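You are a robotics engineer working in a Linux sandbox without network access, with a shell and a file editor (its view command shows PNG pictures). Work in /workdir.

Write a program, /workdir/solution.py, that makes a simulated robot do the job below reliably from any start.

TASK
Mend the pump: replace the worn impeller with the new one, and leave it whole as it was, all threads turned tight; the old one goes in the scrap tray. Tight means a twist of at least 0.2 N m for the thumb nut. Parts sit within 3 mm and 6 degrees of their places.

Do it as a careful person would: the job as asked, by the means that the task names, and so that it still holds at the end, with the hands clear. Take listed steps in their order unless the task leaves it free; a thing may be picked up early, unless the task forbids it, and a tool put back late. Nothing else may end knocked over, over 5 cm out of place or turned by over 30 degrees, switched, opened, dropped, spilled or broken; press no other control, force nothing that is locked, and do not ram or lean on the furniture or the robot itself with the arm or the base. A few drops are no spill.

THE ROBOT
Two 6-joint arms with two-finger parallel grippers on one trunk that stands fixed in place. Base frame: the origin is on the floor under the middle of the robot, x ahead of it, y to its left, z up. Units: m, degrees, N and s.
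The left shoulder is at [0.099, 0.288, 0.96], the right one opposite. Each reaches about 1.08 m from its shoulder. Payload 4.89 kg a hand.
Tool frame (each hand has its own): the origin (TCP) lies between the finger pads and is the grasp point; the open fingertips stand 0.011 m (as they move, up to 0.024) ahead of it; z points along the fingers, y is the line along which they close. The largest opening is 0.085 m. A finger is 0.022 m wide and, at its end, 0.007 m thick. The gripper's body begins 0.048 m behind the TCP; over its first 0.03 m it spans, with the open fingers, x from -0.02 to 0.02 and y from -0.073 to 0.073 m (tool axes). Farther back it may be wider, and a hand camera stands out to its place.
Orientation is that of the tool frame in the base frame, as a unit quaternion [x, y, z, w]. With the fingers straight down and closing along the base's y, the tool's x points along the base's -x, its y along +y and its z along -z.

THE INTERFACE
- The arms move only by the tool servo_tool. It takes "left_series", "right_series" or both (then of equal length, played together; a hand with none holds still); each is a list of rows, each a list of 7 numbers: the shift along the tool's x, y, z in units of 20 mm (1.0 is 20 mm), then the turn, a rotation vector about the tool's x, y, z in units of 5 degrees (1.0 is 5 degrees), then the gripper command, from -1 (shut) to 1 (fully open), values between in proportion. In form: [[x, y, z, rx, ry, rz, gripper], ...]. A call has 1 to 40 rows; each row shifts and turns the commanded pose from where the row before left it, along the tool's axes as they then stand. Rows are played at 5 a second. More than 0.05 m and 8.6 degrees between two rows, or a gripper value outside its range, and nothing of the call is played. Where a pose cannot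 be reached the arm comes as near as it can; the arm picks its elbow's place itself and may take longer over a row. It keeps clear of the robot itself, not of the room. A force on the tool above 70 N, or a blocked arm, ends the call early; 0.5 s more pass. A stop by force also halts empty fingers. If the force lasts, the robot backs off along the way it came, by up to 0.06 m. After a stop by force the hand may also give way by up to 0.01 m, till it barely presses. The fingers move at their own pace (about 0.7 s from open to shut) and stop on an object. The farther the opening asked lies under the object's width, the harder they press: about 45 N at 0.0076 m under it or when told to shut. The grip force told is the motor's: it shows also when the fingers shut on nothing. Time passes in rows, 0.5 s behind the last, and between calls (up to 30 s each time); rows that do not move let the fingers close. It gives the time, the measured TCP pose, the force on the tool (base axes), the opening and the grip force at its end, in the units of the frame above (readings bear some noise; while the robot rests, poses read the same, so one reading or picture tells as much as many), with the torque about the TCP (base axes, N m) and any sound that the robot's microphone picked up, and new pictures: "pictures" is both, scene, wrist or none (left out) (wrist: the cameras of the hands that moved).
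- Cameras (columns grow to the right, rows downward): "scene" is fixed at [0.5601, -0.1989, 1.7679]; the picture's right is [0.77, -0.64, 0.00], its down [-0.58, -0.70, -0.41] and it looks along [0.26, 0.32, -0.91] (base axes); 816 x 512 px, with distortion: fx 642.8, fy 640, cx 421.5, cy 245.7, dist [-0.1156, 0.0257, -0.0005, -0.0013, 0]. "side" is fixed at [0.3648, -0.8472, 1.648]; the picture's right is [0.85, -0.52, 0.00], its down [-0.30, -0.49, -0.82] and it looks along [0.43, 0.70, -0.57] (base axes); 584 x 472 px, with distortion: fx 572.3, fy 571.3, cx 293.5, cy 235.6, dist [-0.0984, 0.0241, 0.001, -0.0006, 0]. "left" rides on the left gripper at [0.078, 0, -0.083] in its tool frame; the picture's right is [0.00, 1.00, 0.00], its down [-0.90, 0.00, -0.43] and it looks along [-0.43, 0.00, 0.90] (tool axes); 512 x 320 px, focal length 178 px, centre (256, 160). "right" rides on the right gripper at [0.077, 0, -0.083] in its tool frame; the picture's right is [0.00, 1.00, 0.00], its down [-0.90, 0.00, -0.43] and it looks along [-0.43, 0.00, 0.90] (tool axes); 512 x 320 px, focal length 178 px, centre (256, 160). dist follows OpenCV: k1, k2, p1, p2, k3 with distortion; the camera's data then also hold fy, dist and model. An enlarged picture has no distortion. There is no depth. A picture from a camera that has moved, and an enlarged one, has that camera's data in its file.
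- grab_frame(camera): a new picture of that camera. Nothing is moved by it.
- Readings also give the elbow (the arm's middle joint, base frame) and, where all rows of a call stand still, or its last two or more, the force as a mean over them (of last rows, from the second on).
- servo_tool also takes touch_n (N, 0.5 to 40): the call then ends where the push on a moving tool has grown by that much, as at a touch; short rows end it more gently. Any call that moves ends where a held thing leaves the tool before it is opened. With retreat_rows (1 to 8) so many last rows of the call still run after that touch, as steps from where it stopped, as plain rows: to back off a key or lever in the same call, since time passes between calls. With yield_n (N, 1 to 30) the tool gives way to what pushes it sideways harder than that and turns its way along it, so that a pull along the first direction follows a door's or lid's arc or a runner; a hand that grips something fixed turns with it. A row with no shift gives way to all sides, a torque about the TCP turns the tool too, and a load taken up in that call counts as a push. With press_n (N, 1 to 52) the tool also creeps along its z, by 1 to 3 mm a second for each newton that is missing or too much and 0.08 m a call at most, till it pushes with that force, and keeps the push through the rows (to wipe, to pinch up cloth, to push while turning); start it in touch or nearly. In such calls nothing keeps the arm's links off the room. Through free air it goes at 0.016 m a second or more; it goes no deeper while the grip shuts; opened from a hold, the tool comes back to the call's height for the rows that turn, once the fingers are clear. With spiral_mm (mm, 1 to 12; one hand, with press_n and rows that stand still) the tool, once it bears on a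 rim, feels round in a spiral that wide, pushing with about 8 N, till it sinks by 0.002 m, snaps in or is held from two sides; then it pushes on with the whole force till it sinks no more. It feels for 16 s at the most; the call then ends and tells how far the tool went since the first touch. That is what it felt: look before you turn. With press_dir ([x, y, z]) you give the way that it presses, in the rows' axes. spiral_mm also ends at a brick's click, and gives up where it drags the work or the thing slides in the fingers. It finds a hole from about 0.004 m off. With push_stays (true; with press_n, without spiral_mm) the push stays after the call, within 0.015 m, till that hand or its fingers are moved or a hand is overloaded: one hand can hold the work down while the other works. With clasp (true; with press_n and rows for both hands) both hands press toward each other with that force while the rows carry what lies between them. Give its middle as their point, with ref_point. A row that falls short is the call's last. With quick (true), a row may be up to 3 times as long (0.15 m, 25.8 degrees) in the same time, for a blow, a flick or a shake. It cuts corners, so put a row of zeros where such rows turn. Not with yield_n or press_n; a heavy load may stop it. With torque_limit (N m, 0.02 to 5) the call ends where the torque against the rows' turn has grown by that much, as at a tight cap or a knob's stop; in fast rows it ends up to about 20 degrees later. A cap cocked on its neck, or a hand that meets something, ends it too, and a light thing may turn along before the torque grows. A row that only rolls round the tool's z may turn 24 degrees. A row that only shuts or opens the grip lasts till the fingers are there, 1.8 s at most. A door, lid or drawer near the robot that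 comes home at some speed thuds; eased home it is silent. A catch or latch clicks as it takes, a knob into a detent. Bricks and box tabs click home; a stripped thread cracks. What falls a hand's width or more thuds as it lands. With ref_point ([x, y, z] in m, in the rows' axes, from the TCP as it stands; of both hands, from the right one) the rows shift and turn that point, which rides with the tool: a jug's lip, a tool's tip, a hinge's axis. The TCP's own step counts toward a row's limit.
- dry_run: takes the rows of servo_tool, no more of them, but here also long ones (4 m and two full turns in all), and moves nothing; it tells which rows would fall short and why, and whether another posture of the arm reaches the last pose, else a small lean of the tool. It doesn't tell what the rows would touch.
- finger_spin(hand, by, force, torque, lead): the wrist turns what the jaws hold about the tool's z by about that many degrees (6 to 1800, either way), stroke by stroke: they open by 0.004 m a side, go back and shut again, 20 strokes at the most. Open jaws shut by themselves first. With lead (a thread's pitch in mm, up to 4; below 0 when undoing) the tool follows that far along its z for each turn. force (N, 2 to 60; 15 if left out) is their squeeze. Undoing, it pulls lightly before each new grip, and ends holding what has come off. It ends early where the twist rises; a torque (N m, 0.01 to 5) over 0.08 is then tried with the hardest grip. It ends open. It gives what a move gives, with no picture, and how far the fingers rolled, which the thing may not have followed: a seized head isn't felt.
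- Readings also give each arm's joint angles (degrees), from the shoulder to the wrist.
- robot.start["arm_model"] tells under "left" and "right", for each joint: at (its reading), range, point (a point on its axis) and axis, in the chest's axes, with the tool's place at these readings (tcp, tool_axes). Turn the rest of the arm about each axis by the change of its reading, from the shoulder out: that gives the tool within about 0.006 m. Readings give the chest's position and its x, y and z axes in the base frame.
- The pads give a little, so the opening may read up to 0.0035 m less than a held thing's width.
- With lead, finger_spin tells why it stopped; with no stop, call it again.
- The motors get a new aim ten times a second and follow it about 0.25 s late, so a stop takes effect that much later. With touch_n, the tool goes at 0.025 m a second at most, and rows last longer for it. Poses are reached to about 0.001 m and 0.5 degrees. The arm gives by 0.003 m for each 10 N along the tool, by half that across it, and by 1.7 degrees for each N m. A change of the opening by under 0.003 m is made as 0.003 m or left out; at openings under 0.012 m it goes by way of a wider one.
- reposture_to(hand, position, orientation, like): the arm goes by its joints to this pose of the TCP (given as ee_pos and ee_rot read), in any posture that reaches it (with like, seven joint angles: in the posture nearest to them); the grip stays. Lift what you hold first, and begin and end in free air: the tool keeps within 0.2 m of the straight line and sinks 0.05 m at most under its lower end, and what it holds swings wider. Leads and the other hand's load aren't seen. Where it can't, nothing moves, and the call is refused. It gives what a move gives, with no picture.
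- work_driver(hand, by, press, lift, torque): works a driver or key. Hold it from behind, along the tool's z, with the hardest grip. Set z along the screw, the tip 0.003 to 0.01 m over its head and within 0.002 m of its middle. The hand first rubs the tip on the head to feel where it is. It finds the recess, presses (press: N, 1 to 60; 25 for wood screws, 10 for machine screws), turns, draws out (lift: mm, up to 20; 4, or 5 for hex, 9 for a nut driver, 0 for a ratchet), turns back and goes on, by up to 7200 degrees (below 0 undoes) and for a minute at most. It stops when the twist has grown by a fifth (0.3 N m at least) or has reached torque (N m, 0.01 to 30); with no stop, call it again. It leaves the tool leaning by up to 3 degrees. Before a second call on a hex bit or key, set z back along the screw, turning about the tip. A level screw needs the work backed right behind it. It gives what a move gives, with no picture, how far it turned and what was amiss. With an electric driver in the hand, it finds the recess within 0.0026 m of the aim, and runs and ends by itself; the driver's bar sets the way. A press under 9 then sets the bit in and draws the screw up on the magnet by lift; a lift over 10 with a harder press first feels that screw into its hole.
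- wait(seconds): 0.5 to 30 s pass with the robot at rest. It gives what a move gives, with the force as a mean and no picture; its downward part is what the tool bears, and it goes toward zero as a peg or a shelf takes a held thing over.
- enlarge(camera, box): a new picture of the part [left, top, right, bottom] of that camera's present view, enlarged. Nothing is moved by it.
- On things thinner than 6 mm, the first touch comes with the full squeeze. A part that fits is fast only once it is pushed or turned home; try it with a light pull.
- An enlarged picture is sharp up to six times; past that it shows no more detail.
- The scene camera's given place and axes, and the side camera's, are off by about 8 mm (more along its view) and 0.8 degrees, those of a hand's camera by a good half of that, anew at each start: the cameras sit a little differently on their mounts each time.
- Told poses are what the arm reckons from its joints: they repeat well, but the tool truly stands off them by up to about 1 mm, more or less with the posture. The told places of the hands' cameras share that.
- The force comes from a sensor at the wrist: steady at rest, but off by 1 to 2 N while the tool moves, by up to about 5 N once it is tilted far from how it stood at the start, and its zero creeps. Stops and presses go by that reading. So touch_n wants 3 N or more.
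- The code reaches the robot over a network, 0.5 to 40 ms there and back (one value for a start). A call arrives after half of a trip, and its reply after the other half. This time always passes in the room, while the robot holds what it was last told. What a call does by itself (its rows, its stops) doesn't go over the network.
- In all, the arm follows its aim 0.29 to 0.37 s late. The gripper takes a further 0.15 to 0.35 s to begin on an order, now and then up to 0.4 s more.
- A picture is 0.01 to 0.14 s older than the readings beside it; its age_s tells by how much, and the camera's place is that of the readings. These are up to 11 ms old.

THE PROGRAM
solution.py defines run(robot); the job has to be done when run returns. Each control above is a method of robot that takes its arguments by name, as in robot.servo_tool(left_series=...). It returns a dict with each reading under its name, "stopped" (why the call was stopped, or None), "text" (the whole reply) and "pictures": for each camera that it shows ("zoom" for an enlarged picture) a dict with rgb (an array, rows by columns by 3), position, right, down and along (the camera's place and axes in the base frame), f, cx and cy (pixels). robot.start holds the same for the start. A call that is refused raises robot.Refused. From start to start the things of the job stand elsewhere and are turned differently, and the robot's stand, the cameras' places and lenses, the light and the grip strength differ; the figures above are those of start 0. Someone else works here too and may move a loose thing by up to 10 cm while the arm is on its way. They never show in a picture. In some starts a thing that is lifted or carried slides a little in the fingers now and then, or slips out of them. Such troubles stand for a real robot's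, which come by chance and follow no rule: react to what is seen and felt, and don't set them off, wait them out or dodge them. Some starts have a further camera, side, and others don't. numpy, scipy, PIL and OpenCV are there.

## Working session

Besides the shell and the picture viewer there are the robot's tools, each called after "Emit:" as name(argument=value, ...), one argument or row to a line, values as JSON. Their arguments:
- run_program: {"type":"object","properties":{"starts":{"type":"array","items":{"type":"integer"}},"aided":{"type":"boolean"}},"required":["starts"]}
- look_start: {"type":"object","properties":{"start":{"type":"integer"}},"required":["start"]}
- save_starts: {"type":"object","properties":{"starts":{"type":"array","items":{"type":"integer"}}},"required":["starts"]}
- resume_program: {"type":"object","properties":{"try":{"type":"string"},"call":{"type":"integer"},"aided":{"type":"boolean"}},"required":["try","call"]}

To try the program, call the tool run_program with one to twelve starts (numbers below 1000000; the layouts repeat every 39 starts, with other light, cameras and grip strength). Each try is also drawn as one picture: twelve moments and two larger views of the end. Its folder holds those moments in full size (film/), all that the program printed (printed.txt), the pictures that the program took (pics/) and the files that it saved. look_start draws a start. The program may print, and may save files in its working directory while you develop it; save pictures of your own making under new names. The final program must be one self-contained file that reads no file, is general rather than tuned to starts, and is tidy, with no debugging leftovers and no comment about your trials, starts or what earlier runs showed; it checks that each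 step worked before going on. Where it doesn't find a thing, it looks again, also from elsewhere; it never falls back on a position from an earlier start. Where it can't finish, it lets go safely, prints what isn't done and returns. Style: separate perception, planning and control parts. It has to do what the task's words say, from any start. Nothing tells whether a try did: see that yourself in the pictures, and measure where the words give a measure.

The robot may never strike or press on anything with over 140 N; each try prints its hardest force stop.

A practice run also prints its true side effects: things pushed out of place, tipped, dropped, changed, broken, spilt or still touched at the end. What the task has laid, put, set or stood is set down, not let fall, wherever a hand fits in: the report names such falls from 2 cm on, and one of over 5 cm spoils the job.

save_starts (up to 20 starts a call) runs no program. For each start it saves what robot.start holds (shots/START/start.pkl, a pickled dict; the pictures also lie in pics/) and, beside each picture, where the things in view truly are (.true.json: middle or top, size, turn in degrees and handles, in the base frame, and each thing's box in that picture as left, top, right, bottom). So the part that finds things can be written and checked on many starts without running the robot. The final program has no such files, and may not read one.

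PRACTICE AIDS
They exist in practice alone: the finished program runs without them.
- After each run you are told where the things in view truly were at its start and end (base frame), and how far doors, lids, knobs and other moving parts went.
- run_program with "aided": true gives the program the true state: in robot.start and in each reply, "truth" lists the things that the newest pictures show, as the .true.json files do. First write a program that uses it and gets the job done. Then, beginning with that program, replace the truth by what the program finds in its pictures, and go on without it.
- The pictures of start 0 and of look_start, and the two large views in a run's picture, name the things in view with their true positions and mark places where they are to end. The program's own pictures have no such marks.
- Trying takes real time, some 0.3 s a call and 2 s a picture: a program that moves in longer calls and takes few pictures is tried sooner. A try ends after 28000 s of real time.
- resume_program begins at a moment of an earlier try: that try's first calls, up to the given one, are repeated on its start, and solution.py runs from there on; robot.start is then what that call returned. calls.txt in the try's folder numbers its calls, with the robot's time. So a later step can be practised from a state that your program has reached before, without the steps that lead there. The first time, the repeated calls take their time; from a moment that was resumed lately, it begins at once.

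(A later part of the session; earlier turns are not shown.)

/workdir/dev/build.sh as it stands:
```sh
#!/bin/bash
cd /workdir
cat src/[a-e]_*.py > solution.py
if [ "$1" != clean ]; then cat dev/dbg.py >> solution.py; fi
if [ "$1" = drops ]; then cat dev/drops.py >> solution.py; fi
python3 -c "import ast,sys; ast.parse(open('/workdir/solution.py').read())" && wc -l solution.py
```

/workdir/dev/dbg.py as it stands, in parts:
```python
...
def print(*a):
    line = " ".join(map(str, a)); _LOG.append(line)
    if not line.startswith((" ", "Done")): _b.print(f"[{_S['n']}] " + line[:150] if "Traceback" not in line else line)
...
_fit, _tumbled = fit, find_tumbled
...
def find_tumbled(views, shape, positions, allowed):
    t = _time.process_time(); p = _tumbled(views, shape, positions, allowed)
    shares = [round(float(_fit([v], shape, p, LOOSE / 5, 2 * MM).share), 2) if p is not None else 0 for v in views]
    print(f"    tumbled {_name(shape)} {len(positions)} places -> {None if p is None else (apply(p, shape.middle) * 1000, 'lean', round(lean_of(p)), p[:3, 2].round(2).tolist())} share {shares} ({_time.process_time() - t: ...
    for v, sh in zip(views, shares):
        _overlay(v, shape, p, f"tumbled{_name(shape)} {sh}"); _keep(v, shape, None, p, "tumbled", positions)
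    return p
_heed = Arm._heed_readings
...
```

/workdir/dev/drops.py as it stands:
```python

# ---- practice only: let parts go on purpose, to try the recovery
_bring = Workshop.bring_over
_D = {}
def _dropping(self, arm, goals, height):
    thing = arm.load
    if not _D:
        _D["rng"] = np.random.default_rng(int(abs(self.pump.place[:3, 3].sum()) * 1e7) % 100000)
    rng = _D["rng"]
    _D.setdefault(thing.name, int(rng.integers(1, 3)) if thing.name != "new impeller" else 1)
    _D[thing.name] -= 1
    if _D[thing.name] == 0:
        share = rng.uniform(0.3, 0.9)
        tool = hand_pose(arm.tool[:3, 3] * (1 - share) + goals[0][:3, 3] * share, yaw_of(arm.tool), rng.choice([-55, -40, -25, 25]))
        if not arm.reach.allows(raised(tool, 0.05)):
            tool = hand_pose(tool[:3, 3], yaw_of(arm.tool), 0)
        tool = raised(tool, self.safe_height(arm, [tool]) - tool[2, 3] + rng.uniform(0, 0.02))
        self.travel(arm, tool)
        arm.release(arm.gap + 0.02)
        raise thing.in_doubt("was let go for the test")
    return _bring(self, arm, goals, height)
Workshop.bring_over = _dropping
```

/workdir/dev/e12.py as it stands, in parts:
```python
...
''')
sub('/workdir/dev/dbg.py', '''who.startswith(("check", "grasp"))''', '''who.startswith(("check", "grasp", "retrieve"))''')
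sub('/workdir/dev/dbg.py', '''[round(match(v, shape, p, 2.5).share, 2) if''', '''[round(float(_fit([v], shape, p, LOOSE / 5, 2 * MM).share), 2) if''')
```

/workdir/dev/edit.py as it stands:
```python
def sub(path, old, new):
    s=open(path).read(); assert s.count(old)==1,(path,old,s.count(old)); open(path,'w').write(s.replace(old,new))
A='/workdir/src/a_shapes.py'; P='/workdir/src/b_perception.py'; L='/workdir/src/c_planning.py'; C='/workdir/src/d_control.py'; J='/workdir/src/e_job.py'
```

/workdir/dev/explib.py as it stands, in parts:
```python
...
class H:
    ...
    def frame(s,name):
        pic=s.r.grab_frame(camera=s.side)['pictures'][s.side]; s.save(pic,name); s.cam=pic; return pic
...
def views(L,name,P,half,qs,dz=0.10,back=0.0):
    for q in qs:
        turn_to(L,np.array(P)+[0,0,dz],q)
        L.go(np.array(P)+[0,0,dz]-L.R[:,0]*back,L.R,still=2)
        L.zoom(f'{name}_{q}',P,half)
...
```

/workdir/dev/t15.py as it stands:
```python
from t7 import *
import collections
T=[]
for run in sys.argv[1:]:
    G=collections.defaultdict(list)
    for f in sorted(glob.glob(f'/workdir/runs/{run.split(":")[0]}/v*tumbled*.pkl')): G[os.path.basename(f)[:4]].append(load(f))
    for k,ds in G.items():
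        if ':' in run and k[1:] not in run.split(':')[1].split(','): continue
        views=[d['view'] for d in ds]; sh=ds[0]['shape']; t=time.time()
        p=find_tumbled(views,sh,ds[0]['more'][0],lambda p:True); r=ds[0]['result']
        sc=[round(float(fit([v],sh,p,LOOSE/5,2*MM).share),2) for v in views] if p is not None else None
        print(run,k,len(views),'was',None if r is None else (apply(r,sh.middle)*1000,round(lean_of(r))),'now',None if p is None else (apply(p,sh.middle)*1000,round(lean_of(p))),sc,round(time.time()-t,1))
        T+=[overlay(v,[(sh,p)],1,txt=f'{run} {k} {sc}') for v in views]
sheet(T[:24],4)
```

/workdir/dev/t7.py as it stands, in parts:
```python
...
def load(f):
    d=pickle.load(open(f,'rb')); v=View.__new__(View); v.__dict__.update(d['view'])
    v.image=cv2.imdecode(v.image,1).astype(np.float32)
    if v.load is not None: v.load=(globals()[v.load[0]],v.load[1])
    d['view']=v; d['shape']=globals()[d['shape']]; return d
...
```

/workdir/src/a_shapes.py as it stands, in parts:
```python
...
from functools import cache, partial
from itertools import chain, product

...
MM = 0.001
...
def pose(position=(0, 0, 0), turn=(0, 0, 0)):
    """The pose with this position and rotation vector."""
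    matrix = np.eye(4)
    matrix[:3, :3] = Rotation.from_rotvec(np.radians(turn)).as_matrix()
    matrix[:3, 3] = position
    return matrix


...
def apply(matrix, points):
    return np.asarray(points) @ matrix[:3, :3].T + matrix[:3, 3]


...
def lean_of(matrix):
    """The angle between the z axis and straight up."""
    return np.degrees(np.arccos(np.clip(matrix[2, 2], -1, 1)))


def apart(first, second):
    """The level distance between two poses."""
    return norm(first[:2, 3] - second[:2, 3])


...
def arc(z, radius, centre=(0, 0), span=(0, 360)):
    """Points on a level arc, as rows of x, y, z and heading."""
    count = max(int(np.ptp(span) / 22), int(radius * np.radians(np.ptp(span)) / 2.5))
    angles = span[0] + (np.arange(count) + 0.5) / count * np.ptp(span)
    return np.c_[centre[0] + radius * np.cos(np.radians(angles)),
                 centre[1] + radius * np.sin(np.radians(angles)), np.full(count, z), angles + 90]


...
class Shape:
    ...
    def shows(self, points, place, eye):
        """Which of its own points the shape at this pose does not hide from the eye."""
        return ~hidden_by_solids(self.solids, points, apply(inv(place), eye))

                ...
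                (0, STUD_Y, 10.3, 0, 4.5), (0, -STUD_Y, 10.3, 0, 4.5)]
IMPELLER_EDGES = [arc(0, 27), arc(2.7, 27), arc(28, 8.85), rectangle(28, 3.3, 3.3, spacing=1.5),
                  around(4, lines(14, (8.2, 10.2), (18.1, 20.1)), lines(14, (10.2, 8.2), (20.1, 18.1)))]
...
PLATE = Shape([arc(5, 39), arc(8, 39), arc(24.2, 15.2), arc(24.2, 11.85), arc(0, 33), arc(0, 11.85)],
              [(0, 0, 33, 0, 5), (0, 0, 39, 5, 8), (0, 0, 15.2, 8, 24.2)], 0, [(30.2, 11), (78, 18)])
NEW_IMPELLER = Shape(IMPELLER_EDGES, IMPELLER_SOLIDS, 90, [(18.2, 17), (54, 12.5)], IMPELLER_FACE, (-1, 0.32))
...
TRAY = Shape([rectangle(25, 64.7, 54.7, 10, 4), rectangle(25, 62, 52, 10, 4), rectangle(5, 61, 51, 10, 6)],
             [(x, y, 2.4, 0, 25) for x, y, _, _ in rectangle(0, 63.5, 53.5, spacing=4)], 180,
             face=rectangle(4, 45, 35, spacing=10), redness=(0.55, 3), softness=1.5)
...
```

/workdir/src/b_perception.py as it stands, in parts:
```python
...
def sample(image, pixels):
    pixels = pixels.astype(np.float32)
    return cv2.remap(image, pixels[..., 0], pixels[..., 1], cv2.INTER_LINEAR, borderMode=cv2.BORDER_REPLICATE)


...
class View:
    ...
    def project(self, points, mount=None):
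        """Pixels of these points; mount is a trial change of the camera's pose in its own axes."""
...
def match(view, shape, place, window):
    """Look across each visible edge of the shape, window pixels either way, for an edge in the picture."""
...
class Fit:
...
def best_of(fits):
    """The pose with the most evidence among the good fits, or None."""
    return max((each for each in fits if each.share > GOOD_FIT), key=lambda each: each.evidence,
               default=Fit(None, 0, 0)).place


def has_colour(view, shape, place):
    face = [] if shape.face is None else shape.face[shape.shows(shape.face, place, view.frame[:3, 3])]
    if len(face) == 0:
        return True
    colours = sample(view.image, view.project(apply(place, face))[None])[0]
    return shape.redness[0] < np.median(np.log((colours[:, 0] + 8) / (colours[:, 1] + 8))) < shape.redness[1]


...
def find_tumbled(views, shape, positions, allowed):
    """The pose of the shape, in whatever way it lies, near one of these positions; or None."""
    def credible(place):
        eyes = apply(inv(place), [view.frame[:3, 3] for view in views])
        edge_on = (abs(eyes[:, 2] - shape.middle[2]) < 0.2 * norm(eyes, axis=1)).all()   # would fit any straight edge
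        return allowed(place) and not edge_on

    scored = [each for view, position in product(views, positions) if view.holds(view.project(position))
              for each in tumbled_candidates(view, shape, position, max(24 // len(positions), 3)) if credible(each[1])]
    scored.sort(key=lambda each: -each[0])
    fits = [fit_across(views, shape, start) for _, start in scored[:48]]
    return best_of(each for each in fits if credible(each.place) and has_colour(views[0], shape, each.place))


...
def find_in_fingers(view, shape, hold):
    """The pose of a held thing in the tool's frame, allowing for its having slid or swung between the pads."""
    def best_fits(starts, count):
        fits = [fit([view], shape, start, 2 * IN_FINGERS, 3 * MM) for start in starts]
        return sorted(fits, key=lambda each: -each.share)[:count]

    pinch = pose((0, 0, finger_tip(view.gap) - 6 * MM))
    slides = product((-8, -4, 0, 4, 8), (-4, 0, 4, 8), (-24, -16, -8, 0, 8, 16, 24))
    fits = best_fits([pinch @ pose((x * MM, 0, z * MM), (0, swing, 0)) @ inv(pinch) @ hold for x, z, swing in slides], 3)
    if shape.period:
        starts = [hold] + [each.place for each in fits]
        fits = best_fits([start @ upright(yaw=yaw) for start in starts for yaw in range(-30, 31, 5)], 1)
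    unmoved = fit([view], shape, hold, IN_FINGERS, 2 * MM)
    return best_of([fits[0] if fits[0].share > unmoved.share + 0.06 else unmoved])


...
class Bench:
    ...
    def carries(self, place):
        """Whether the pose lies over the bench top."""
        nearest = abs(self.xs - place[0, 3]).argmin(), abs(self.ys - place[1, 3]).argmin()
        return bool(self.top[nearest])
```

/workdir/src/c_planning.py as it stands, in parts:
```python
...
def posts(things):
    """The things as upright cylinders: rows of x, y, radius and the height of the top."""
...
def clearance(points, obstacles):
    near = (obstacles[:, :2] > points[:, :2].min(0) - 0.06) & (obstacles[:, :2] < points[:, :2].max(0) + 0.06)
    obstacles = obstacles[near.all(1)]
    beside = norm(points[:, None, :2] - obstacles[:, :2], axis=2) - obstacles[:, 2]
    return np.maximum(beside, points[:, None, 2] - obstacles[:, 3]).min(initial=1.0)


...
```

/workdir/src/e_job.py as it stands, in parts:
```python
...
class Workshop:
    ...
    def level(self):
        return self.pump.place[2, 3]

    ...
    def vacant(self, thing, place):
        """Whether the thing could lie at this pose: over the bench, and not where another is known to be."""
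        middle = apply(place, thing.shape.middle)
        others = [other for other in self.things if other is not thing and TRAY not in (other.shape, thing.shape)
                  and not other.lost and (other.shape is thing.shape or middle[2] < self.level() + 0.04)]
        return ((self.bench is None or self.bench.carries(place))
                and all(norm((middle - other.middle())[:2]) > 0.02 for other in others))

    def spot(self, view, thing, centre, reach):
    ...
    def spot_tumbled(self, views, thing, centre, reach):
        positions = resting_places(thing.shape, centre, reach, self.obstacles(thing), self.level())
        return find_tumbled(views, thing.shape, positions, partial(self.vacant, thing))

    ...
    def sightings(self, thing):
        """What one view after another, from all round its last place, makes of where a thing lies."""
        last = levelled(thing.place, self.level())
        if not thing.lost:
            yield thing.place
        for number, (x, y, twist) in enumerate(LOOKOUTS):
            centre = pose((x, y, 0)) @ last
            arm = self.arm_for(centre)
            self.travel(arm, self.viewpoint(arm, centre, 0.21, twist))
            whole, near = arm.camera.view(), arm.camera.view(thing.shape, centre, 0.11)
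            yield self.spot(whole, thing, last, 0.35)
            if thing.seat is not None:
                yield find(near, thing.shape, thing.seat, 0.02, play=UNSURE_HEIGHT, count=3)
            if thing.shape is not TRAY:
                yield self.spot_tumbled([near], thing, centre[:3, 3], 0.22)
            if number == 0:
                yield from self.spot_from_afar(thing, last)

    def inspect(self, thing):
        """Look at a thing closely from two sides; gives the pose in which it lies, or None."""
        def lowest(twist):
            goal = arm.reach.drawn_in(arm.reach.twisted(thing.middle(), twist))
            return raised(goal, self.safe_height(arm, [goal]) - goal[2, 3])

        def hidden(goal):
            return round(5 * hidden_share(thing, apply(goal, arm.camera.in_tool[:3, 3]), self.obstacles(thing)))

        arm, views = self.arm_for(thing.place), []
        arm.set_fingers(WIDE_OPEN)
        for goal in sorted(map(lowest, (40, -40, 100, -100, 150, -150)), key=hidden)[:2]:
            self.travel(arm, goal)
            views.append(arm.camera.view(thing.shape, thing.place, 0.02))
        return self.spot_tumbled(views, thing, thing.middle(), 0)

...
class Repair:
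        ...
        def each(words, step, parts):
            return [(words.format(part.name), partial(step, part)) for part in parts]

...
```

View /workdir/dev/m.png

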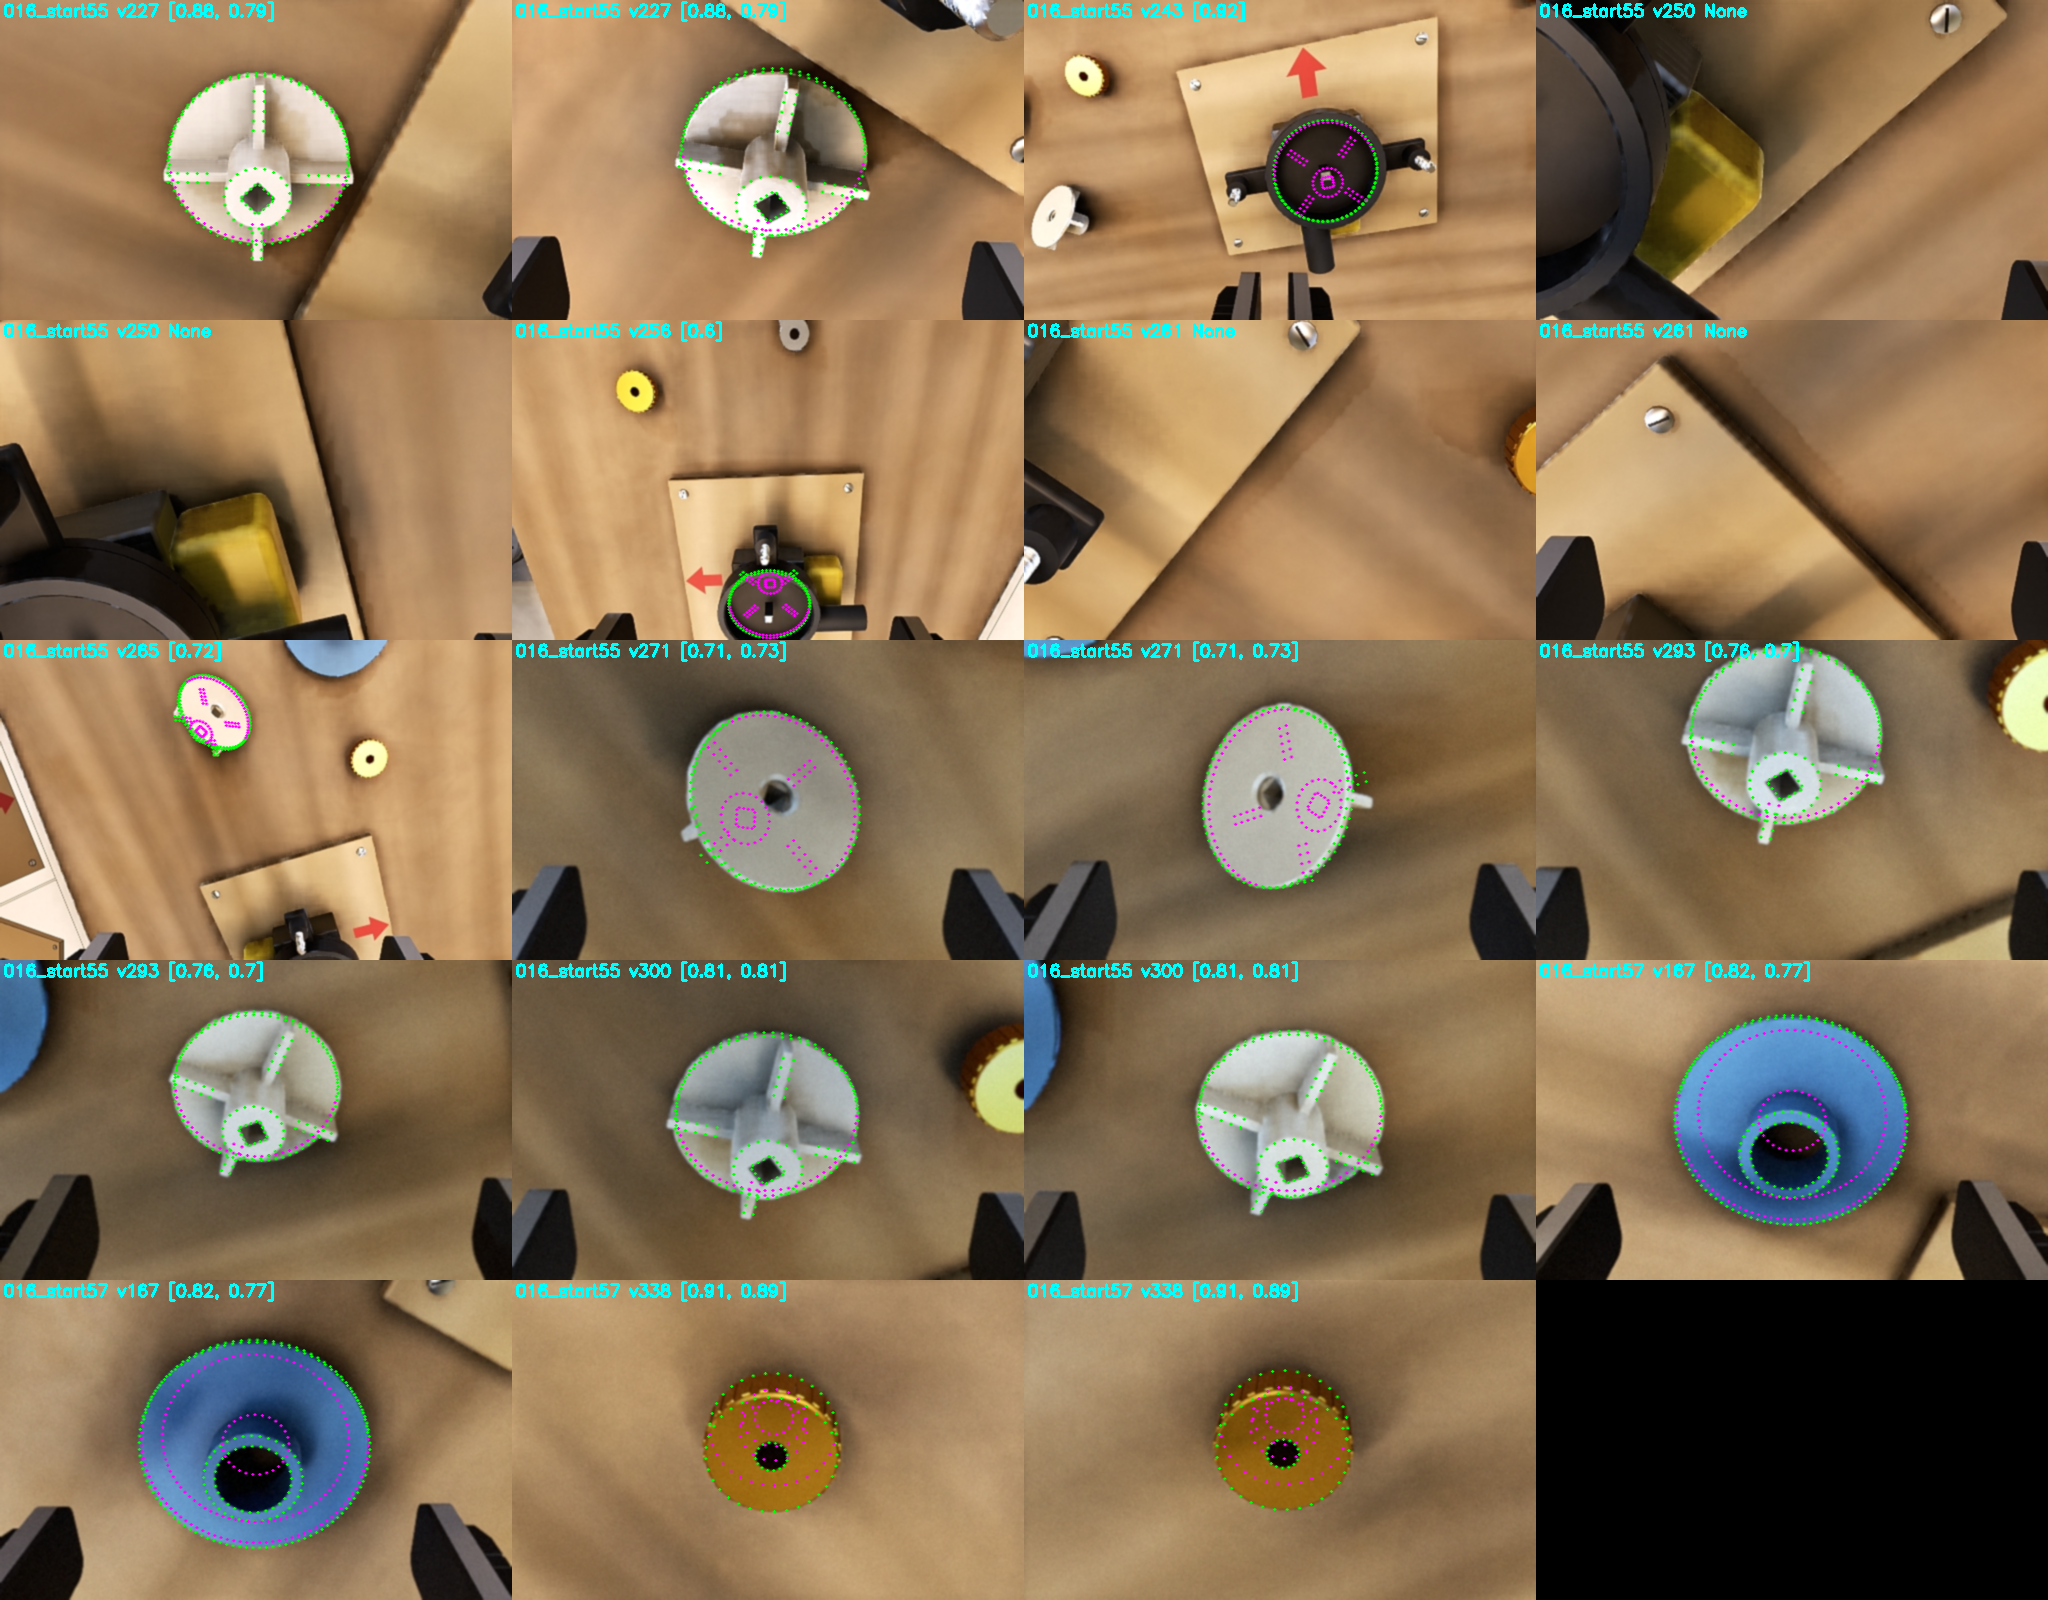

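```bash
cd /workdir && cat > dev/e13.py <<'EOF'
from edit import *
sub(A, '''              [(0, 0, 33, 0, 5), (0, 0, 39, 5, 8), (0, 0, 15.2, 8, 24.2)], 0, [(30.2, 11), (78, 18)])''',
'''              [(0, 0, 33, 0, 5), (0, 0, 39, 5, 8), (0, 0, 15.2, 8, 24.2)], 0, [(30.2, 11), (78, 18)],
              np.vstack([arc(8, 27), arc(0, 22)]), (-3, 0))''')
sub(A, 'IMPELLER_EDGES = [arc(0, 27), arc(2.7, 27), arc(28, 8.85), rectangle', 'IMPELLER_EDGES = [arc(0, 5.2), arc(0, 27), arc(2.7, 27), arc(28, 8.85), rectangle')
sub(P, '''    """The pose of the shape, in whatever way it lies, near one of these positions; or None."""''',
'''    """Poses at which the shape seems to lie, in whatever way, near these positions; the likeliest first."""''')
sub(P, '''    return best_of(each for each in fits if credible(each.place) and has_colour(views[0], shape, each.place))
''', '''    fits = [each for each in fits if credible(each.place) and has_colour(views[0], shape, each.place)]
    while (place := best_of(fits)) is not None:
        yield place
        fits = [each for each in fits if apart(each.place, place) > 1.5 * shape.radius]
''')
sub(J, '''        """Whether the thing could lie at this pose: over the bench, and not where another is known to be."""
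        middle = apply(place, thing.shape.middle)
        others = [other for other in self.things if other is not thing and TRAY not in (other.shape, thing.shape)
                  and not other.lost and (other.shape is thing.shape or middle[2] < self.level() + 0.04)]
        return ((self.bench is None or self.bench.carries(place))
                and all(norm((middle - other.middle())[:2]) > 0.02 for other in others))
''', '''        """Whether the thing could lie at this pose: over the bench, and not deep inside another."""
        others = posts(other for other in self.things if other is not thing and not other.lost)
        depth = 0 if thing.shape is TRAY else -clearance(apply(place, [thing.shape.middle]), others)
        return depth < 0.35 * thing.shape.height and (self.bench is None or self.bench.carries(place))
''')
sub(J, '''                yield self.spot_tumbled([near], thing, centre[:3, 3], 0.22)''', '''                yield from islice(self.spot_tumbled([near], thing, centre[:3, 3], 0.22), 3)''')
sub(J, '''        return self.spot_tumbled(views, thing, thing.middle(), 0)''', '''        return next(self.spot_tumbled(views, thing, thing.middle(), 0), None)''')
sub(A, 'import chain, product', 'import chain, islice, product')
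sub(P, '''    fits = best_fits([pinch @ pose((x * MM, 0, z * MM), (0, swing, 0)) @ inv(pinch) @ hold for x, z, swing in slides], 3)
''', '''    starts = [pinch @ pose((x * MM, 0, z * MM), (0, swing, 0)) @ inv(pinch) @ hold for x, z, swing in slides]
    fits = best_fits(starts, 3)
''')
D='/workdir/dev/dbg.py'
sub(D, '''p = _tumbled(views, shape, positions, allowed)
''', '''ps = list(_tumbled(views, shape, positions, allowed)); p = ps[0] if ps else None
    if len(ps) > 1: print("    also", [((apply(q, shape.middle) * 1000).round().tolist(), round(lean_of(q))) for q in ps[1:4]])
''')
sub(D, '''"tumbled", positions)
    return p''', '''"tumbled", positions)
    return iter(ps)''')
EOF
cd dev && python3 e13.py && sed -i 's/p=find_tumbled(views,sh,ds\[0\]\[.more.\]\[0\],lambda p:True)/p=next(find_tumbled(views,sh,ds[0]["more"][0],lambda p:True),None)/' t15.py && cat > t16.py <<'EOF'
from t7 import *
R=[]
for f in sorted(glob.glob('/workdir/runs/01[36]_*/v*find_PLATE.pkl')):
    d=load(f); v=d['view']; p=d['result']
    if p is None: continue
    face=PLATE.face[PLATE.shows(PLATE.face,p,v.frame[:3,3])]
    c=sample(v.image,v.project(apply(p,face))[None])[0]
    R.append(np.median(np.log((c[:,0]+8)/(c[:,1]+8))))
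print(len(R),np.sort(R))
EOF
python3 t16.py; cd ..; python3 dev/names.py | grep -v "unused local"; dev/build.sh drops
```

```text
60 [-0.52 -0.51 -0.5  -0.5  -0.5  -0.49 -0.49 -0.49 -0.48 -0.48 -0.48 -0.48 -0.48 -0.48 -0.47 -0.47 -0.47 -0.47 -0.46 -0.46 -0.46 -0.46 -0.45 -0.45 -0.45 -0.45 -0.45 -0.45 -0.45 -0.45 -0.45 -0.45 -0.45
 -0.45 -0.44 -0.44 -0.44 -0.44 -0.44 -0.44 -0.44 -0.44 -0.43 -0.43 -0.43 -0.42 -0.42 -0.42 -0.42 -0.42 -0.42 -0.42 -0.41 -0.41 -0.4  -0.4  -0.4  -0.39 -0.35 -0.35]
unused run
1795 solution.py
```

```bash
cd /workdir && sed -i 's/arc(0, 22)\]), (-3, 0))/arc(0, 22)]), (-3, -0.15))/' src/a_shapes.py && dev/build.sh drops
```

```text
1795 solution.py
```

Emit:
run_program(
  starts=[41,42,43,45,46,47],
  aided=true,
)

```text
start 41: the program ran to its end; ended at 1618 s after 776 calls; force stops 0; side effects: pump nut1 on the floor; picture: runs/017_start41/film.png
truly, at the start (base frame, m): new impeller middle [0.815, -0.114, 0.739], turned -163.0 degrees; pump cover middle [0.829, 0.16, 0.821], turned -90.0 degrees; thumb nut middle [0.835, 0.22, 0.809], turned -90.0 degrees; thumb nut middle [0.835, 0.1, 0.809], turned -90.0 degrees; scrap tray top [0.855, -0.28, 0.729], turned -90.0 degrees
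truly, at the end (base frame, m): new impeller middle [0.835, 0.16, 0.791], turned -90.0 degrees; inlet plate middle [0.791, -0.04, 0.737], turned -71.0 degrees; pump cover middle [0.749, 0.438, 0.75], turned -77.0 degrees; thumb nut middle [0.748, -0.001, 0.733], turned 166.0 degrees; thumb nut middle [0.495, 0.12, 0.008], turned -110.0 degrees; worn impeller middle [0.857, -0.28, 0.743], turned 180.0 degrees; scrap tray top [0.855, -0.28, 0.729], turned -90.0 degrees
[71] Setback: the first nut was let go for the test.
[73] Looking for the first nut.
[143] Setback: the second nut was let go for the test.
[145] Looking for the second nut.
[153] The second nut lies tilted by 42 degrees.
[164] Setback: the second nut slipped out of the fingers.
[166] Looking for the second nut.
[186] Setback: the second nut slipped out of the fingers.
[188] Looking for the second nut.
[268] Setback: the worn impeller was let go for the test.
[270] Looking for the worn impeller.
[333] Setback: the worn impeller is not to be found.
[334] Looking for the worn impeller.
[396] Setback: the worn impeller is not to be found.
[397] Looking for the worn impeller.
[459] Setback: the worn impeller is not to be found.
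[460] Looking for the worn impeller.
[527] Setback: the new impeller was let go for the test.
[529] Looking for the new impeller.
[574] Setback: the inlet plate was let go for the test.
[576] Looking for the inlet plate.
[613] Setback: the inlet plate is not to be found.
[615] Looking for the inlet plate.
[652] Setback: the inlet plate is not to be found.
[654] Looking for the inlet plate.
[662] The inlet plate lies tilted by 151 degrees.
[678] Looking for the inlet plate.
[684] The inlet plate lies tilted by 180 degrees.
[698] Looking for the inlet plate.
[704] The inlet plate lies tilted by 179 degrees.
[718] Looking for the inlet plate.
[724] The inlet plate lies tilted by 179 degrees.
[738] Looking for the inlet plate.
[744] The inlet plate lies tilted by 179 degrees.
[756] Setback: the inlet plate slipped out of the fingers.
[758] Looking for the inlet plate.
[761] Setback: the left hand did not get where it should.
[763] Looking for the inlet plate.
[765] Setback: the left hand did not get where it should.
[767] Looking for the inlet plate.
[769] Setback: the left hand did not get where it should.
[771] Looking for the inlet plate.
[773] Setback: the left hand did not get where it should.
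[773] Giving up, as there were too many setbacks. Not done: fit the inlet plate; fit the cover; make sure of the inlet plate; start the first nut; screw dow
[776] sim 1617.8 real 2294 calls 776

start 42: the program ran to its end; ended at 2137 s after 573 calls; force stops 0; side effects: none; picture: runs/017_start42/film.png
truly, at the start (base frame, m): new impeller middle [0.83, 0.022, 0.739], turned -2.0 degrees; pump cover middle [0.829, 0.26, 0.821], turned -90.0 degrees; thumb nut middle [0.835, 0.32, 0.809], turned -90.0 degrees; thumb nut middle [0.835, 0.2, 0.809], turned -90.0 degrees; scrap tray top [0.855, -0.18, 0.729], turned -90.0 degrees
truly, at the end (base frame, m): new impeller middle [0.83, 0.022, 0.739], turned -2.0 degrees; inlet plate middle [0.835, 0.26, 0.799], turned -90.0 degrees; pump cover middle [0.762, 0.488, 0.75], turned -85.0 degrees; thumb nut middle [0.746, 0.42, 0.733], turned -53.0 degrees; thumb nut middle [0.745, 0.1, 0.733], turned -74.0 degrees; worn impeller middle [0.835, 0.26, 0.791], turned -90.0 degrees; scrap tray top [0.855, -0.18, 0.729], turned -90.0 degrees
[138] Setback: the cover was let go for the test.
[140] Looking for the cover.
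[200] Setback: the cover is not to be found.
[201] Looking for the cover.
[261] Setback: the cover is not to be found.
[262] Looking for the cover.
[326] Setback: the cover is not to be found.
[327] Looking for the cover.
[387] Setback: the cover is not to be found.
[388] Looking for the cover.
[448] Setback: the cover is not to be found.
[449] Looking for the cover.
[509] Setback: the cover is not to be found.
[510] Looking for the cover.
[570] Setback: the cover is not to be found.
[570] Giving up, as there were too many setbacks. Not done: take off the cover; take off the inlet plate; put the worn impeller in the scrap tray; fit the n
[573] sim 2137.0 real 3496 calls 573

start 43: the program ran to its end; ended at 2207 s after 886 calls; force stops 0; side effects: none; picture: runs/017_start43/film.png
truly, at the start (base frame, m): new impeller middle [0.781, -0.168, 0.739], turned -7.0 degrees; inlet plate middle [0.885, 0.11, 0.799], turned -90.0 degrees; pump cover middle [0.879, 0.11, 0.821], turned -90.0 degrees; thumb nut middle [0.885, 0.17, 0.809], turned -90.0 degrees; thumb nut middle [0.885, 0.05, 0.809], turned -90.0 degrees; scrap tray top [0.926, -0.117, 0.729], turned 58.0 degrees
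truly, at the end (base frame, m): new impeller middle [0.885, 0.11, 0.791], turned 0.0 degrees; inlet plate middle [0.885, 0.109, 0.799], turned -85.0 degrees; pump cover middle [0.741, -0.123, 0.75], turned 60.0 degrees; thumb nut middle [0.786, -0.041, 0.733], turned -29.0 degrees; thumb nut middle [0.786, 0.271, 0.733], turned -52.0 degrees; worn impeller middle [0.926, -0.117, 0.743], turned -75.0 degrees; scrap tray top [0.926, -0.117, 0.729], turned 58.0 degrees
[71] Setback: the first nut was let go for the test.
[73] Looking for the first nut.
[82] The first nut lies tilted by 179 degrees.
[99] Looking for the first nut.
[102] Setback: the left hand did not get where it should.
[103] Looking for the first nut.
[105] Setback: the left hand did not get where it should.
[106] Looking for the first nut.
[108] Setback: the left hand did not get where it should.
[109] Looking for the first nut.
[111] Setback: the left hand did not get where it should.
[112] Looking for the first nut.
[118] The first nut lies tilted by 89 degrees.
[134] Looking for the first nut.
[140] The first nut lies tilted by 43 degrees.
[238] Setback: the inlet plate was let go for the test.
[240] Looking for the inlet plate.
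[249] The inlet plate lies tilted by 178 degrees.
[264] Looking for the inlet plate.
[270] The inlet plate lies tilted by 180 degrees.
[284] Looking for the inlet plate.
[297] The inlet plate lies tilted by 179 degrees.
[312] Looking for the inlet plate.
[318] The inlet plate lies tilted by 175 degrees.
[325] Setback: the inlet plate is not seen between the fingers.
[326] Looking for the inlet plate.
[334] The inlet plate lies tilted by 176 degrees.
[349] Looking for the inlet plate.
[389] Setback: the worn impeller was let go for the test.
[391] Looking for the worn impeller.
[424] Setback: the new impeller is not seen between the fingers.
[426] Looking for the new impeller.
[447] Setback: the new impeller was let go for the test.
[449] Looking for the new impeller.
[510] Setback: the cover was let go for the test.
[512] Looking for the cover.
[564] Setback: the cover is not to be found.
[565] Looking for the cover.
[617] Setback: the cover is not to be found.
[618] Looking for the cover.
[675] Setback: the cover is not to be found.
[676] Looking for the cover.
[728] Setback: the cover is not to be found.
[729] Looking for the cover.
[787] Setback: no good grip on the cover was found.
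[835] Setback: no good grip on the cover was found.
[883] Setback: no good grip on the cover was found.
[883] Giving up, as there were too many setbacks. Not done: fit the cover; make sure of the inlet plate; start the first nut; screw down the second nut; scr
[886] sim 2206.6 real 3224 calls 886

start 45: the program ran to its end; ended at 1733 s after 574 calls; force stops 0; side effects: none; picture: runs/017_start45/film.png
truly, at the start (base frame, m): new impeller middle [0.833, -0.07, 0.739], turned 75.0 degrees; pump cover middle [0.829, 0.11, 0.821], turned -90.0 degrees; thumb nut middle [0.835, 0.17, 0.809], turned -90.0 degrees; thumb nut middle [0.835, 0.05, 0.809], turned -90.0 degrees; scrap tray top [0.734, -0.229, 0.729], turned -105.0 degrees; scrap tray middle [0.734, -0.229, 0.737], turned -105.0 degrees
truly, at the end (base frame, m): new impeller middle [0.835, 0.11, 0.791], turned 90.0 degrees; inlet plate middle [0.835, 0.109, 0.799], turned -92.0 degrees; pump cover middle [1.009, 0.181, 0.753], turned -10.0 degrees; thumb nut middle [0.746, 0.27, 0.733], turned -58.0 degrees; thumb nut middle [0.746, 0.35, 0.733], turned -51.0 degrees; worn impeller middle [0.734, -0.229, 0.743], turned 180.0 degrees; scrap tray top [0.734, -0.229, 0.729], turned -105.0 degrees
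[156] Setback: the inlet plate was let go for the test.
[158] Looking for the inlet plate.
[201] Setback: the worn impeller was let go for the test.
[203] Looking for the worn impeller.
[243] Setback: the new impeller was let go for the test.
[245] Looking for the new impeller.
[326] Setback: the cover was let go for the test.
[328] Looking for the cover.
[362] Setback: the cover is not to be found.
[364] Looking for the cover.
[397] Setback: the cover is not to be found.
[399] Looking for the cover.
[432] Setback: the cover is not to be found.
[434] Looking for the cover.
[467] Setback: the cover is not to be found.
[469] Looking for the cover.
[502] Setback: the cover is not to be found.
[504] Looking for the cover.
[537] Setback: the cover is not to be found.
[539] Looking for the cover.
[572] Setback: the cover is not to be found.
[572] Giving up, as there were too many setbacks. Not done: fit the cover; make sure of the inlet plate; start the first nut; screw down the second nut; scr
[574] sim 1733.3 real 2804 calls 574

start 46: the program ran to its end; ended at 872 s after 429 calls; force stops 0; side effects: none; picture: runs/017_start46/film.png
truly, at the start (base frame, m): new impeller middle [0.676, -0.071, 0.739], turned 173.0 degrees; pump cover middle [0.829, 0.16, 0.821], turned -90.0 degrees; thumb nut middle [0.835, 0.22, 0.809], turned -90.0 degrees; thumb nut middle [0.835, 0.1, 0.809], turned -90.0 degrees; scrap tray top [0.855, -0.28, 0.729], turned -90.0 degrees; scrap tray middle [0.855, -0.28, 0.737], turned -90.0 degrees
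truly, at the end (base frame, m): new impeller middle [0.835, 0.16, 0.791], turned -90.0 degrees; inlet plate middle [0.835, 0.221, 0.793], turned -90.0 degrees; pump cover middle [1.068, 0.433, 0.75], turned -59.0 degrees; thumb nut middle [0.746, 0.321, 0.733], turned -62.0 degrees; thumb nut middle [0.745, 0.401, 0.733], turned -38.0 degrees; worn impeller middle [0.852, -0.281, 0.743], turned 0.0 degrees; scrap tray top [0.855, -0.28, 0.729], turned -90.0 degrees
[137] Setback: the cover was let go for the test.
[139] Looking for the cover.
[184] Setback: the worn impeller was let go for the test.
[186] Looking for the worn impeller.
[196] The worn impeller lies tilted by 16 degrees.
[220] Setback: the worn impeller is not seen between the fingers.
[222] Looking for the worn impeller.
[266] Setback: the new impeller was let go for the test.
[268] Looking for the new impeller.
[308] Setback: the inlet plate was let go for the test.
[310] Looking for the inlet plate.
[330] The inlet plate lies tilted by 151 degrees.
[335] Setback: the inlet plate is not reached, as the fingers met something.
[336] Looking for the inlet plate.
[339] Setback: the left hand did not get where it should.
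[340] Looking for the inlet plate.
[359] The inlet plate lies tilted by 150 degrees.
[364] Setback: the inlet plate is not reached, as the fingers met something.
[365] Looking for the inlet plate.
[368] Setback: the left hand did not get where it should.
[369] Looking for the inlet plate.
[387] The inlet plate lies tilted by 150 degrees.
[392] Setback: the inlet plate is not reached, as the fingers met something.
[393] Looking for the inlet plate.
[418] The inlet plate lies tilted by 150 degrees.
[423] Setback: the inlet plate is not reached, as the fingers met something.
[424] Looking for the inlet plate.
[427] Setback: the left hand did not get where it should.
[427] Giving up, as there were too many setbacks. Not done: fit the inlet plate; fit the cover; make sure of the inlet plate; start the first nut; screw dow
[429] sim 872.2 real 1292 calls 429

start 47: the program ran to its end; ended at 1296 s after 594 calls; force stops 0; side effects: none; picture: runs/017_start47/film.png
truly, at the start (base frame, m): new impeller middle [0.897, 0.068, 0.739], turned -133.0 degrees; inlet plate middle [0.885, 0.21, 0.799], turned -90.0 degrees; pump cover middle [0.879, 0.21, 0.821], turned -90.0 degrees; thumb nut middle [0.885, 0.27, 0.809], turned -90.0 degrees; thumb nut middle [0.885, 0.15, 0.809], turned -90.0 degrees; scrap tray top [0.905, -0.23, 0.729], turned -90.0 degrees
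truly, at the end (base frame, m): new impeller middle [0.788, -0.026, 0.739], turned -118.0 degrees; inlet plate middle [0.905, 0.4, 0.737], turned -75.0 degrees; pump cover middle [0.8, 0.498, 0.75], turned -75.0 degrees; thumb nut middle [0.796, 0.37, 0.733], turned 60.0 degrees; thumb nut middle [0.786, 0.059, 0.733], turned -71.0 degrees; worn impeller middle [0.905, -0.23, 0.743], turned -180.0 degrees; scrap tray top [0.905, -0.23, 0.729], turned -90.0 degrees
[71] Setback: the first nut was let go for the test.
[73] Looking for the first nut.
[89] Setback: the first nut is not reached, as the fingers met something.
[91] Looking for the first nut.
[237] Setback: the worn impeller was let go for the test.
[239] Looking for the worn impeller.
[302] Setback: the worn impeller is not to be found.
[303] Looking for the worn impeller.
[365] Setback: the worn impeller is not to be found.
[366] Looking for the worn impeller.
[428] Setback: the worn impeller is not to be found.
[429] Looking for the worn impeller.
[477] Setback: the new impeller was let go for the test.
[479] Looking for the new impeller.
[487] The new impeller lies tilted by 175 degrees.
[503] Looking for the new impeller.
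[516] The new impeller lies tilted by 128 degrees.
[527] Setback: the new impeller is not felt between the fingers.
[529] Looking for the new impeller.
[538] The new impeller lies tilted by 129 degrees.
[549] Setback: the new impeller is not felt between the fingers.
[551] Looking for the new impeller.
[560] The new impeller lies tilted by 129 degrees.
[572] Setback: the left hand did not get where it should.
[575] Setback: the left hand did not get where it should.
[578] Setback: the left hand did not get where it should.
[581] Setback: the left hand did not get where it should.
[584] Setback: the left hand did not get where it should.
[584] Giving up, as there were too many setbacks. Not done: fit the new impeller; fit the inlet plate; fit the cover; make sure of the inlet plate; start th
[594] sim 1296.2 real 1958 calls 594
```

```bash
cd /workdir && ls runs | tail -8 && cat > dev/lg.sh <<'EOF'
#!/bin/bash
# lg.sh RUN FROM TO
awk -v a="$2" -v b="$3" '{ if (match($0, /^  #[0-9]+/)) n = substr($0, 4, RLENGTH - 3) + 0; if (n >= a && n <= b) print }' /workdir/runs/$1/log.txt | grep -v "miss " | sed -E 's/[a-z_]+>([a-z_]+>)*([a-z_]+>[a-z_]+>[a-z_]+)/\2/; s/np.float64//g; s/array//g' | cut -c1-${4:-210}
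EOF
chmod +x dev/lg.sh; dev/lg.sh 017_start42 136 200 | grep -v "^  #"; echo; dev/lg.sh 017_start45 324 362 | grep -v "^  #"; echo; dev/lg.sh 017_start43 508 564 | grep -v "^  #"
```

```text
016_start57
016_start79
017_start41
017_start42
017_start43
017_start45
017_start46
017_start47
Setback: the cover was let go for the test.
Looking for the cover.
      truth pump cover [0.762, 0.488, 0.75] yaw -85.0 tilt 0 foot [0.725, 0.775]
      truth thumb nut [0.746, 0.42, 0.733] yaw -53.0 tilt 0 foot [0.725, 0.742]
      truth worn impeller [0.835, 0.26, 0.791] yaw -90.0 tilt 0 foot [0.777, 0.805]
    find COVER guess [771.6 488.4 725.4   0.    0.   -0. ] -> [768.8 488.9 724.9   0.   -0.    5.1] share 0.71 (1.7s)
      truth hose clamps box [1.205, 0.55, 0.75] yaw -78.0 tilt 0 foot [0.725, 0.775]
    tumbled COVER 2 places -> None share [0, 0] (11.9s)
    find COVER guess [835.7 259.6 796.4   0.   -0.   -0.1] -> None share 0.00 (1.2s)
    tumbled COVER 14 places -> (([768.9, 489.1, 749.3]), 'lean', 0, [-0.0, 0.0, 1.0]) share [0.79] (6.9s)
    tumbled COVER 2 places -> None share [0, 0] (12.8s)
    find COVER guess [771.6 488.4 725.4   0.    0.   -0. ] -> [768.7 490.  724.1  -0.    0.    4.9] share 0.76 (5.2s)
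    find COVER guess [771.6 488.4 725.4   0.    0.   -0. ] -> [767.8 490.1 724.9  -0.    0.    5.2] share 0.68 (4.6s)
    tumbled COVER 2 places -> None share [0, 0] (12.2s)
    tumbled COVER 2 places -> None share [0, 0] (13.0s)
    find COVER guess [771.6 488.4 725.4   0.    0.   -0. ] -> [768.3 488.1 724.7  -0.   -0.    5.1] share 0.66 (1.6s)
    tumbled COVER 2 places -> None share [0, 0] (13.2s)
    find COVER guess [835.7 259.6 796.4   0.   -0.   -0.1] -> None share 0.00 (1.2s)
    tumbled COVER 12 places -> None share [0] (5.7s)
    find COVER guess [771.6 488.4 725.4   0.    0.   -0. ] -> [768.3 489.7 725.1   0.    0.    5.1] share 0.74 (1.7s)
    tumbled COVER 2 places -> None share [0, 0] (13.0s)
    find COVER guess [835.7 259.6 796.4   0.   -0.   -0.1] -> None share 0.00 (1.5s)
    tumbled COVER 15 places -> None share [0] (14.4s)
    find COVER guess [771.6 488.4 725.4   0.    0.   -0. ] -> [768.9 488.9 725.5   0.    0.    5.1] share 0.79 (1.7s)
    tumbled COVER 2 places -> None share [0, 0] (12.2s)
    find COVER guess [835.7 259.6 796.4   0.   -0.   -0.1] -> None share 0.00 (1.4s)
    tumbled COVER 12 places -> None share [0] (7.9s)
    find COVER guess [771.6 488.4 725.4   0.    0.   -0. ] -> None share 0.00 (1.8s)
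    find COVER guess [835.7 259.6 796.4   0.   -0.   -0.1] -> None share 0.00 (1.1s)
    tumbled COVER 10 places -> None share [0] (5.8s)
    find COVER guess [771.6 488.4 725.4   0.    0.   -0. ] -> [769.  488.9 726.    0.    0.    5. ] share 0.71 (1.7s)
    tumbled COVER 2 places -> None share [0, 0] (12.5s)
    find COVER guess [835.7 259.6 796.4   0.   -0.   -0.1] -> None share 0.00 (1.4s)
    tumbled COVER 15 places -> None share [0] (13.7s)
Setback: the cover is not to be found.

Setback: the cover was let go for the test.
Looking for the cover.
      truth inlet plate [0.835, 0.109, 0.799] yaw -92.0 tilt 0 foot [0.787, 0.812]
      truth pump cover [1.009, 0.181, 0.753] yaw -10.0 tilt 138 foot [0.681, 0.826]
    find COVER guess [860.9 136.5 724.    0.    0.   -0.2] -> None share 0.00 (1.4s)
    find COVER guess [834.8 109.3 795.   -0.    0.   -0.1] -> None share 0.00 (1.1s)
    tumbled COVER 14 places -> None share [0] (11.3s)
    find COVER guess [860.9 136.5 724.    0.    0.   -0.2] -> None share 0.00 (4.4s)
    find COVER guess [860.9 136.5 724.    0.    0.   -0.2] -> None share 0.00 (4.4s)
    find COVER guess [860.9 136.5 724.    0.    0.   -0.2] -> None share 0.00 (1.8s)
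    find COVER guess [834.8 109.3 795.   -0.    0.   -0.1] -> [834.3 102.7 785.5  -0.    0.    1.2] share 0.56 (1.4s)
    tumbled COVER 3 places -> None share [0, 0] (16.5s)
    tumbled COVER 15 places -> None share [0] (13.8s)
    find COVER guess [860.9 136.5 724.    0.    0.   -0.2] -> None share 0.00 (1.8s)
    find COVER guess [834.8 109.3 795.   -0.    0.   -0.1] -> None share 0.00 (1.5s)
    tumbled COVER 19 places -> None share [0] (14.0s)
    find COVER guess [860.9 136.5 724.    0.    0.   -0.2] -> None share 0.00 (1.6s)
    find COVER guess [834.8 109.3 795.   -0.    0.   -0.1] -> None share 0.00 (1.3s)
    tumbled COVER 16 places -> None share [0] (14.1s)
    find COVER guess [860.9 136.5 724.    0.    0.   -0.2] -> None share 0.00 (1.6s)
    find COVER guess [834.8 109.3 795.   -0.    0.   -0.1] -> None share 0.00 (1.2s)
    tumbled COVER 11 places -> None share [0] (5.6s)
    find COVER guess [860.9 136.5 724.    0.    0.   -0.2] -> None share 0.00 (1.7s)
    find COVER guess [834.8 109.3 795.   -0.    0.   -0.1] -> None share 0.00 (1.3s)
    tumbled COVER 13 places -> None share [0] (9.2s)
Setback: the cover is not to be found.

Setback: the cover was let go for the test.
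Looking for the cover.
      truth inlet plate [0.885, 0.109, 0.799] yaw -85.0 tilt 0 foot [0.787, 0.812]
      truth pump cover [0.717, 0.22, 0.75] yaw 86.0 tilt 0 foot [0.725, 0.775]
      truth thumb nut [0.786, 0.271, 0.733] yaw -52.0 tilt 0 foot [0.725, 0.742]
    find COVER guess [873.8 156.1 724.6   0.    0.   14.9] -> None share 0.00 (1.7s)
    find COVER guess [885.2 110.1 795.6   0.   -0.   -0.1] -> None share 0.00 (1.4s)
    tumbled COVER 14 places -> None share [0] (10.3s)
    find COVER guess [873.8 156.1 724.6   0.    0.   14.9] -> [709.6 221.9 723.8   0.   -0.  176.3] share 0.81 (4.4s)
    find COVER guess [873.8 156.1 724.6   0.    0.   14.9] -> [711.  219.6 723.2   0.    0.  175.4] share 0.84 (4.2s)
    tumbled COVER 2 places -> None share [0, 0] (8.5s)
    tumbled COVER 2 places -> None share [0, 0] (8.6s)
    find COVER guess [873.8 156.1 724.6   0.    0.   14.9] -> [710.  220.2 724.2  -0.    0.  176.3] share 0.78 (1.7s)
    tumbled COVER 2 places -> None share [0, 0] (8.7s)
    find COVER guess [885.2 110.1 795.6   0.   -0.   -0.1] -> None share 0.00 (1.3s)
    tumbled COVER 15 places -> None share [0] (12.4s)
    find COVER guess [873.8 156.1 724.6   0.    0.   14.9] -> [710.6 221.  725.5  -0.   -0.  176. ] share 0.87 (1.7s)
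    tumbled COVER 2 places -> None share [0, 0] (10.5s)
    find COVER guess [885.2 110.1 795.6   0.   -0.   -0.1] -> None share 0.00 (1.5s)
    tumbled COVER 17 places -> None share [0] (12.6s)
    find COVER guess [873.8 156.1 724.6   0.    0.   14.9] -> [709.9 221.5 723.5   0.    0.  176.3] share 0.80 (1.7s)
    tumbled COVER 2 places -> None share [0, 0] (8.4s)
    find COVER guess [885.2 110.1 795.6   0.   -0.   -0.1] -> [ 887.3  109.4  783.9   -0.    -0.  -176.6] share 0.57 (1.3s)
    tumbled COVER 3 places -> None share [0, 0] (15.7s)
    tumbled COVER 17 places -> None share [0] (9.3s)
    find COVER guess [873.8 156.1 724.6   0.    0.   14.9] -> None share 0.00 (1.7s)
    find COVER guess [885.2 110.1 795.6   0.   -0.   -0.1] -> None share 0.00 (1.2s)
    tumbled COVER 12 places -> None share [0] (5.9s)
    find COVER guess [873.8 156.1 724.6   0.    0.   14.9] -> None share 0.00 (1.8s)
    find COVER guess [885.2 110.1 795.6   0.   -0.   -0.1] -> None share 0.00 (1.4s)
    tumbled COVER 13 places -> None share [0] (10.4s)
Setback: the cover is not to be found.
```

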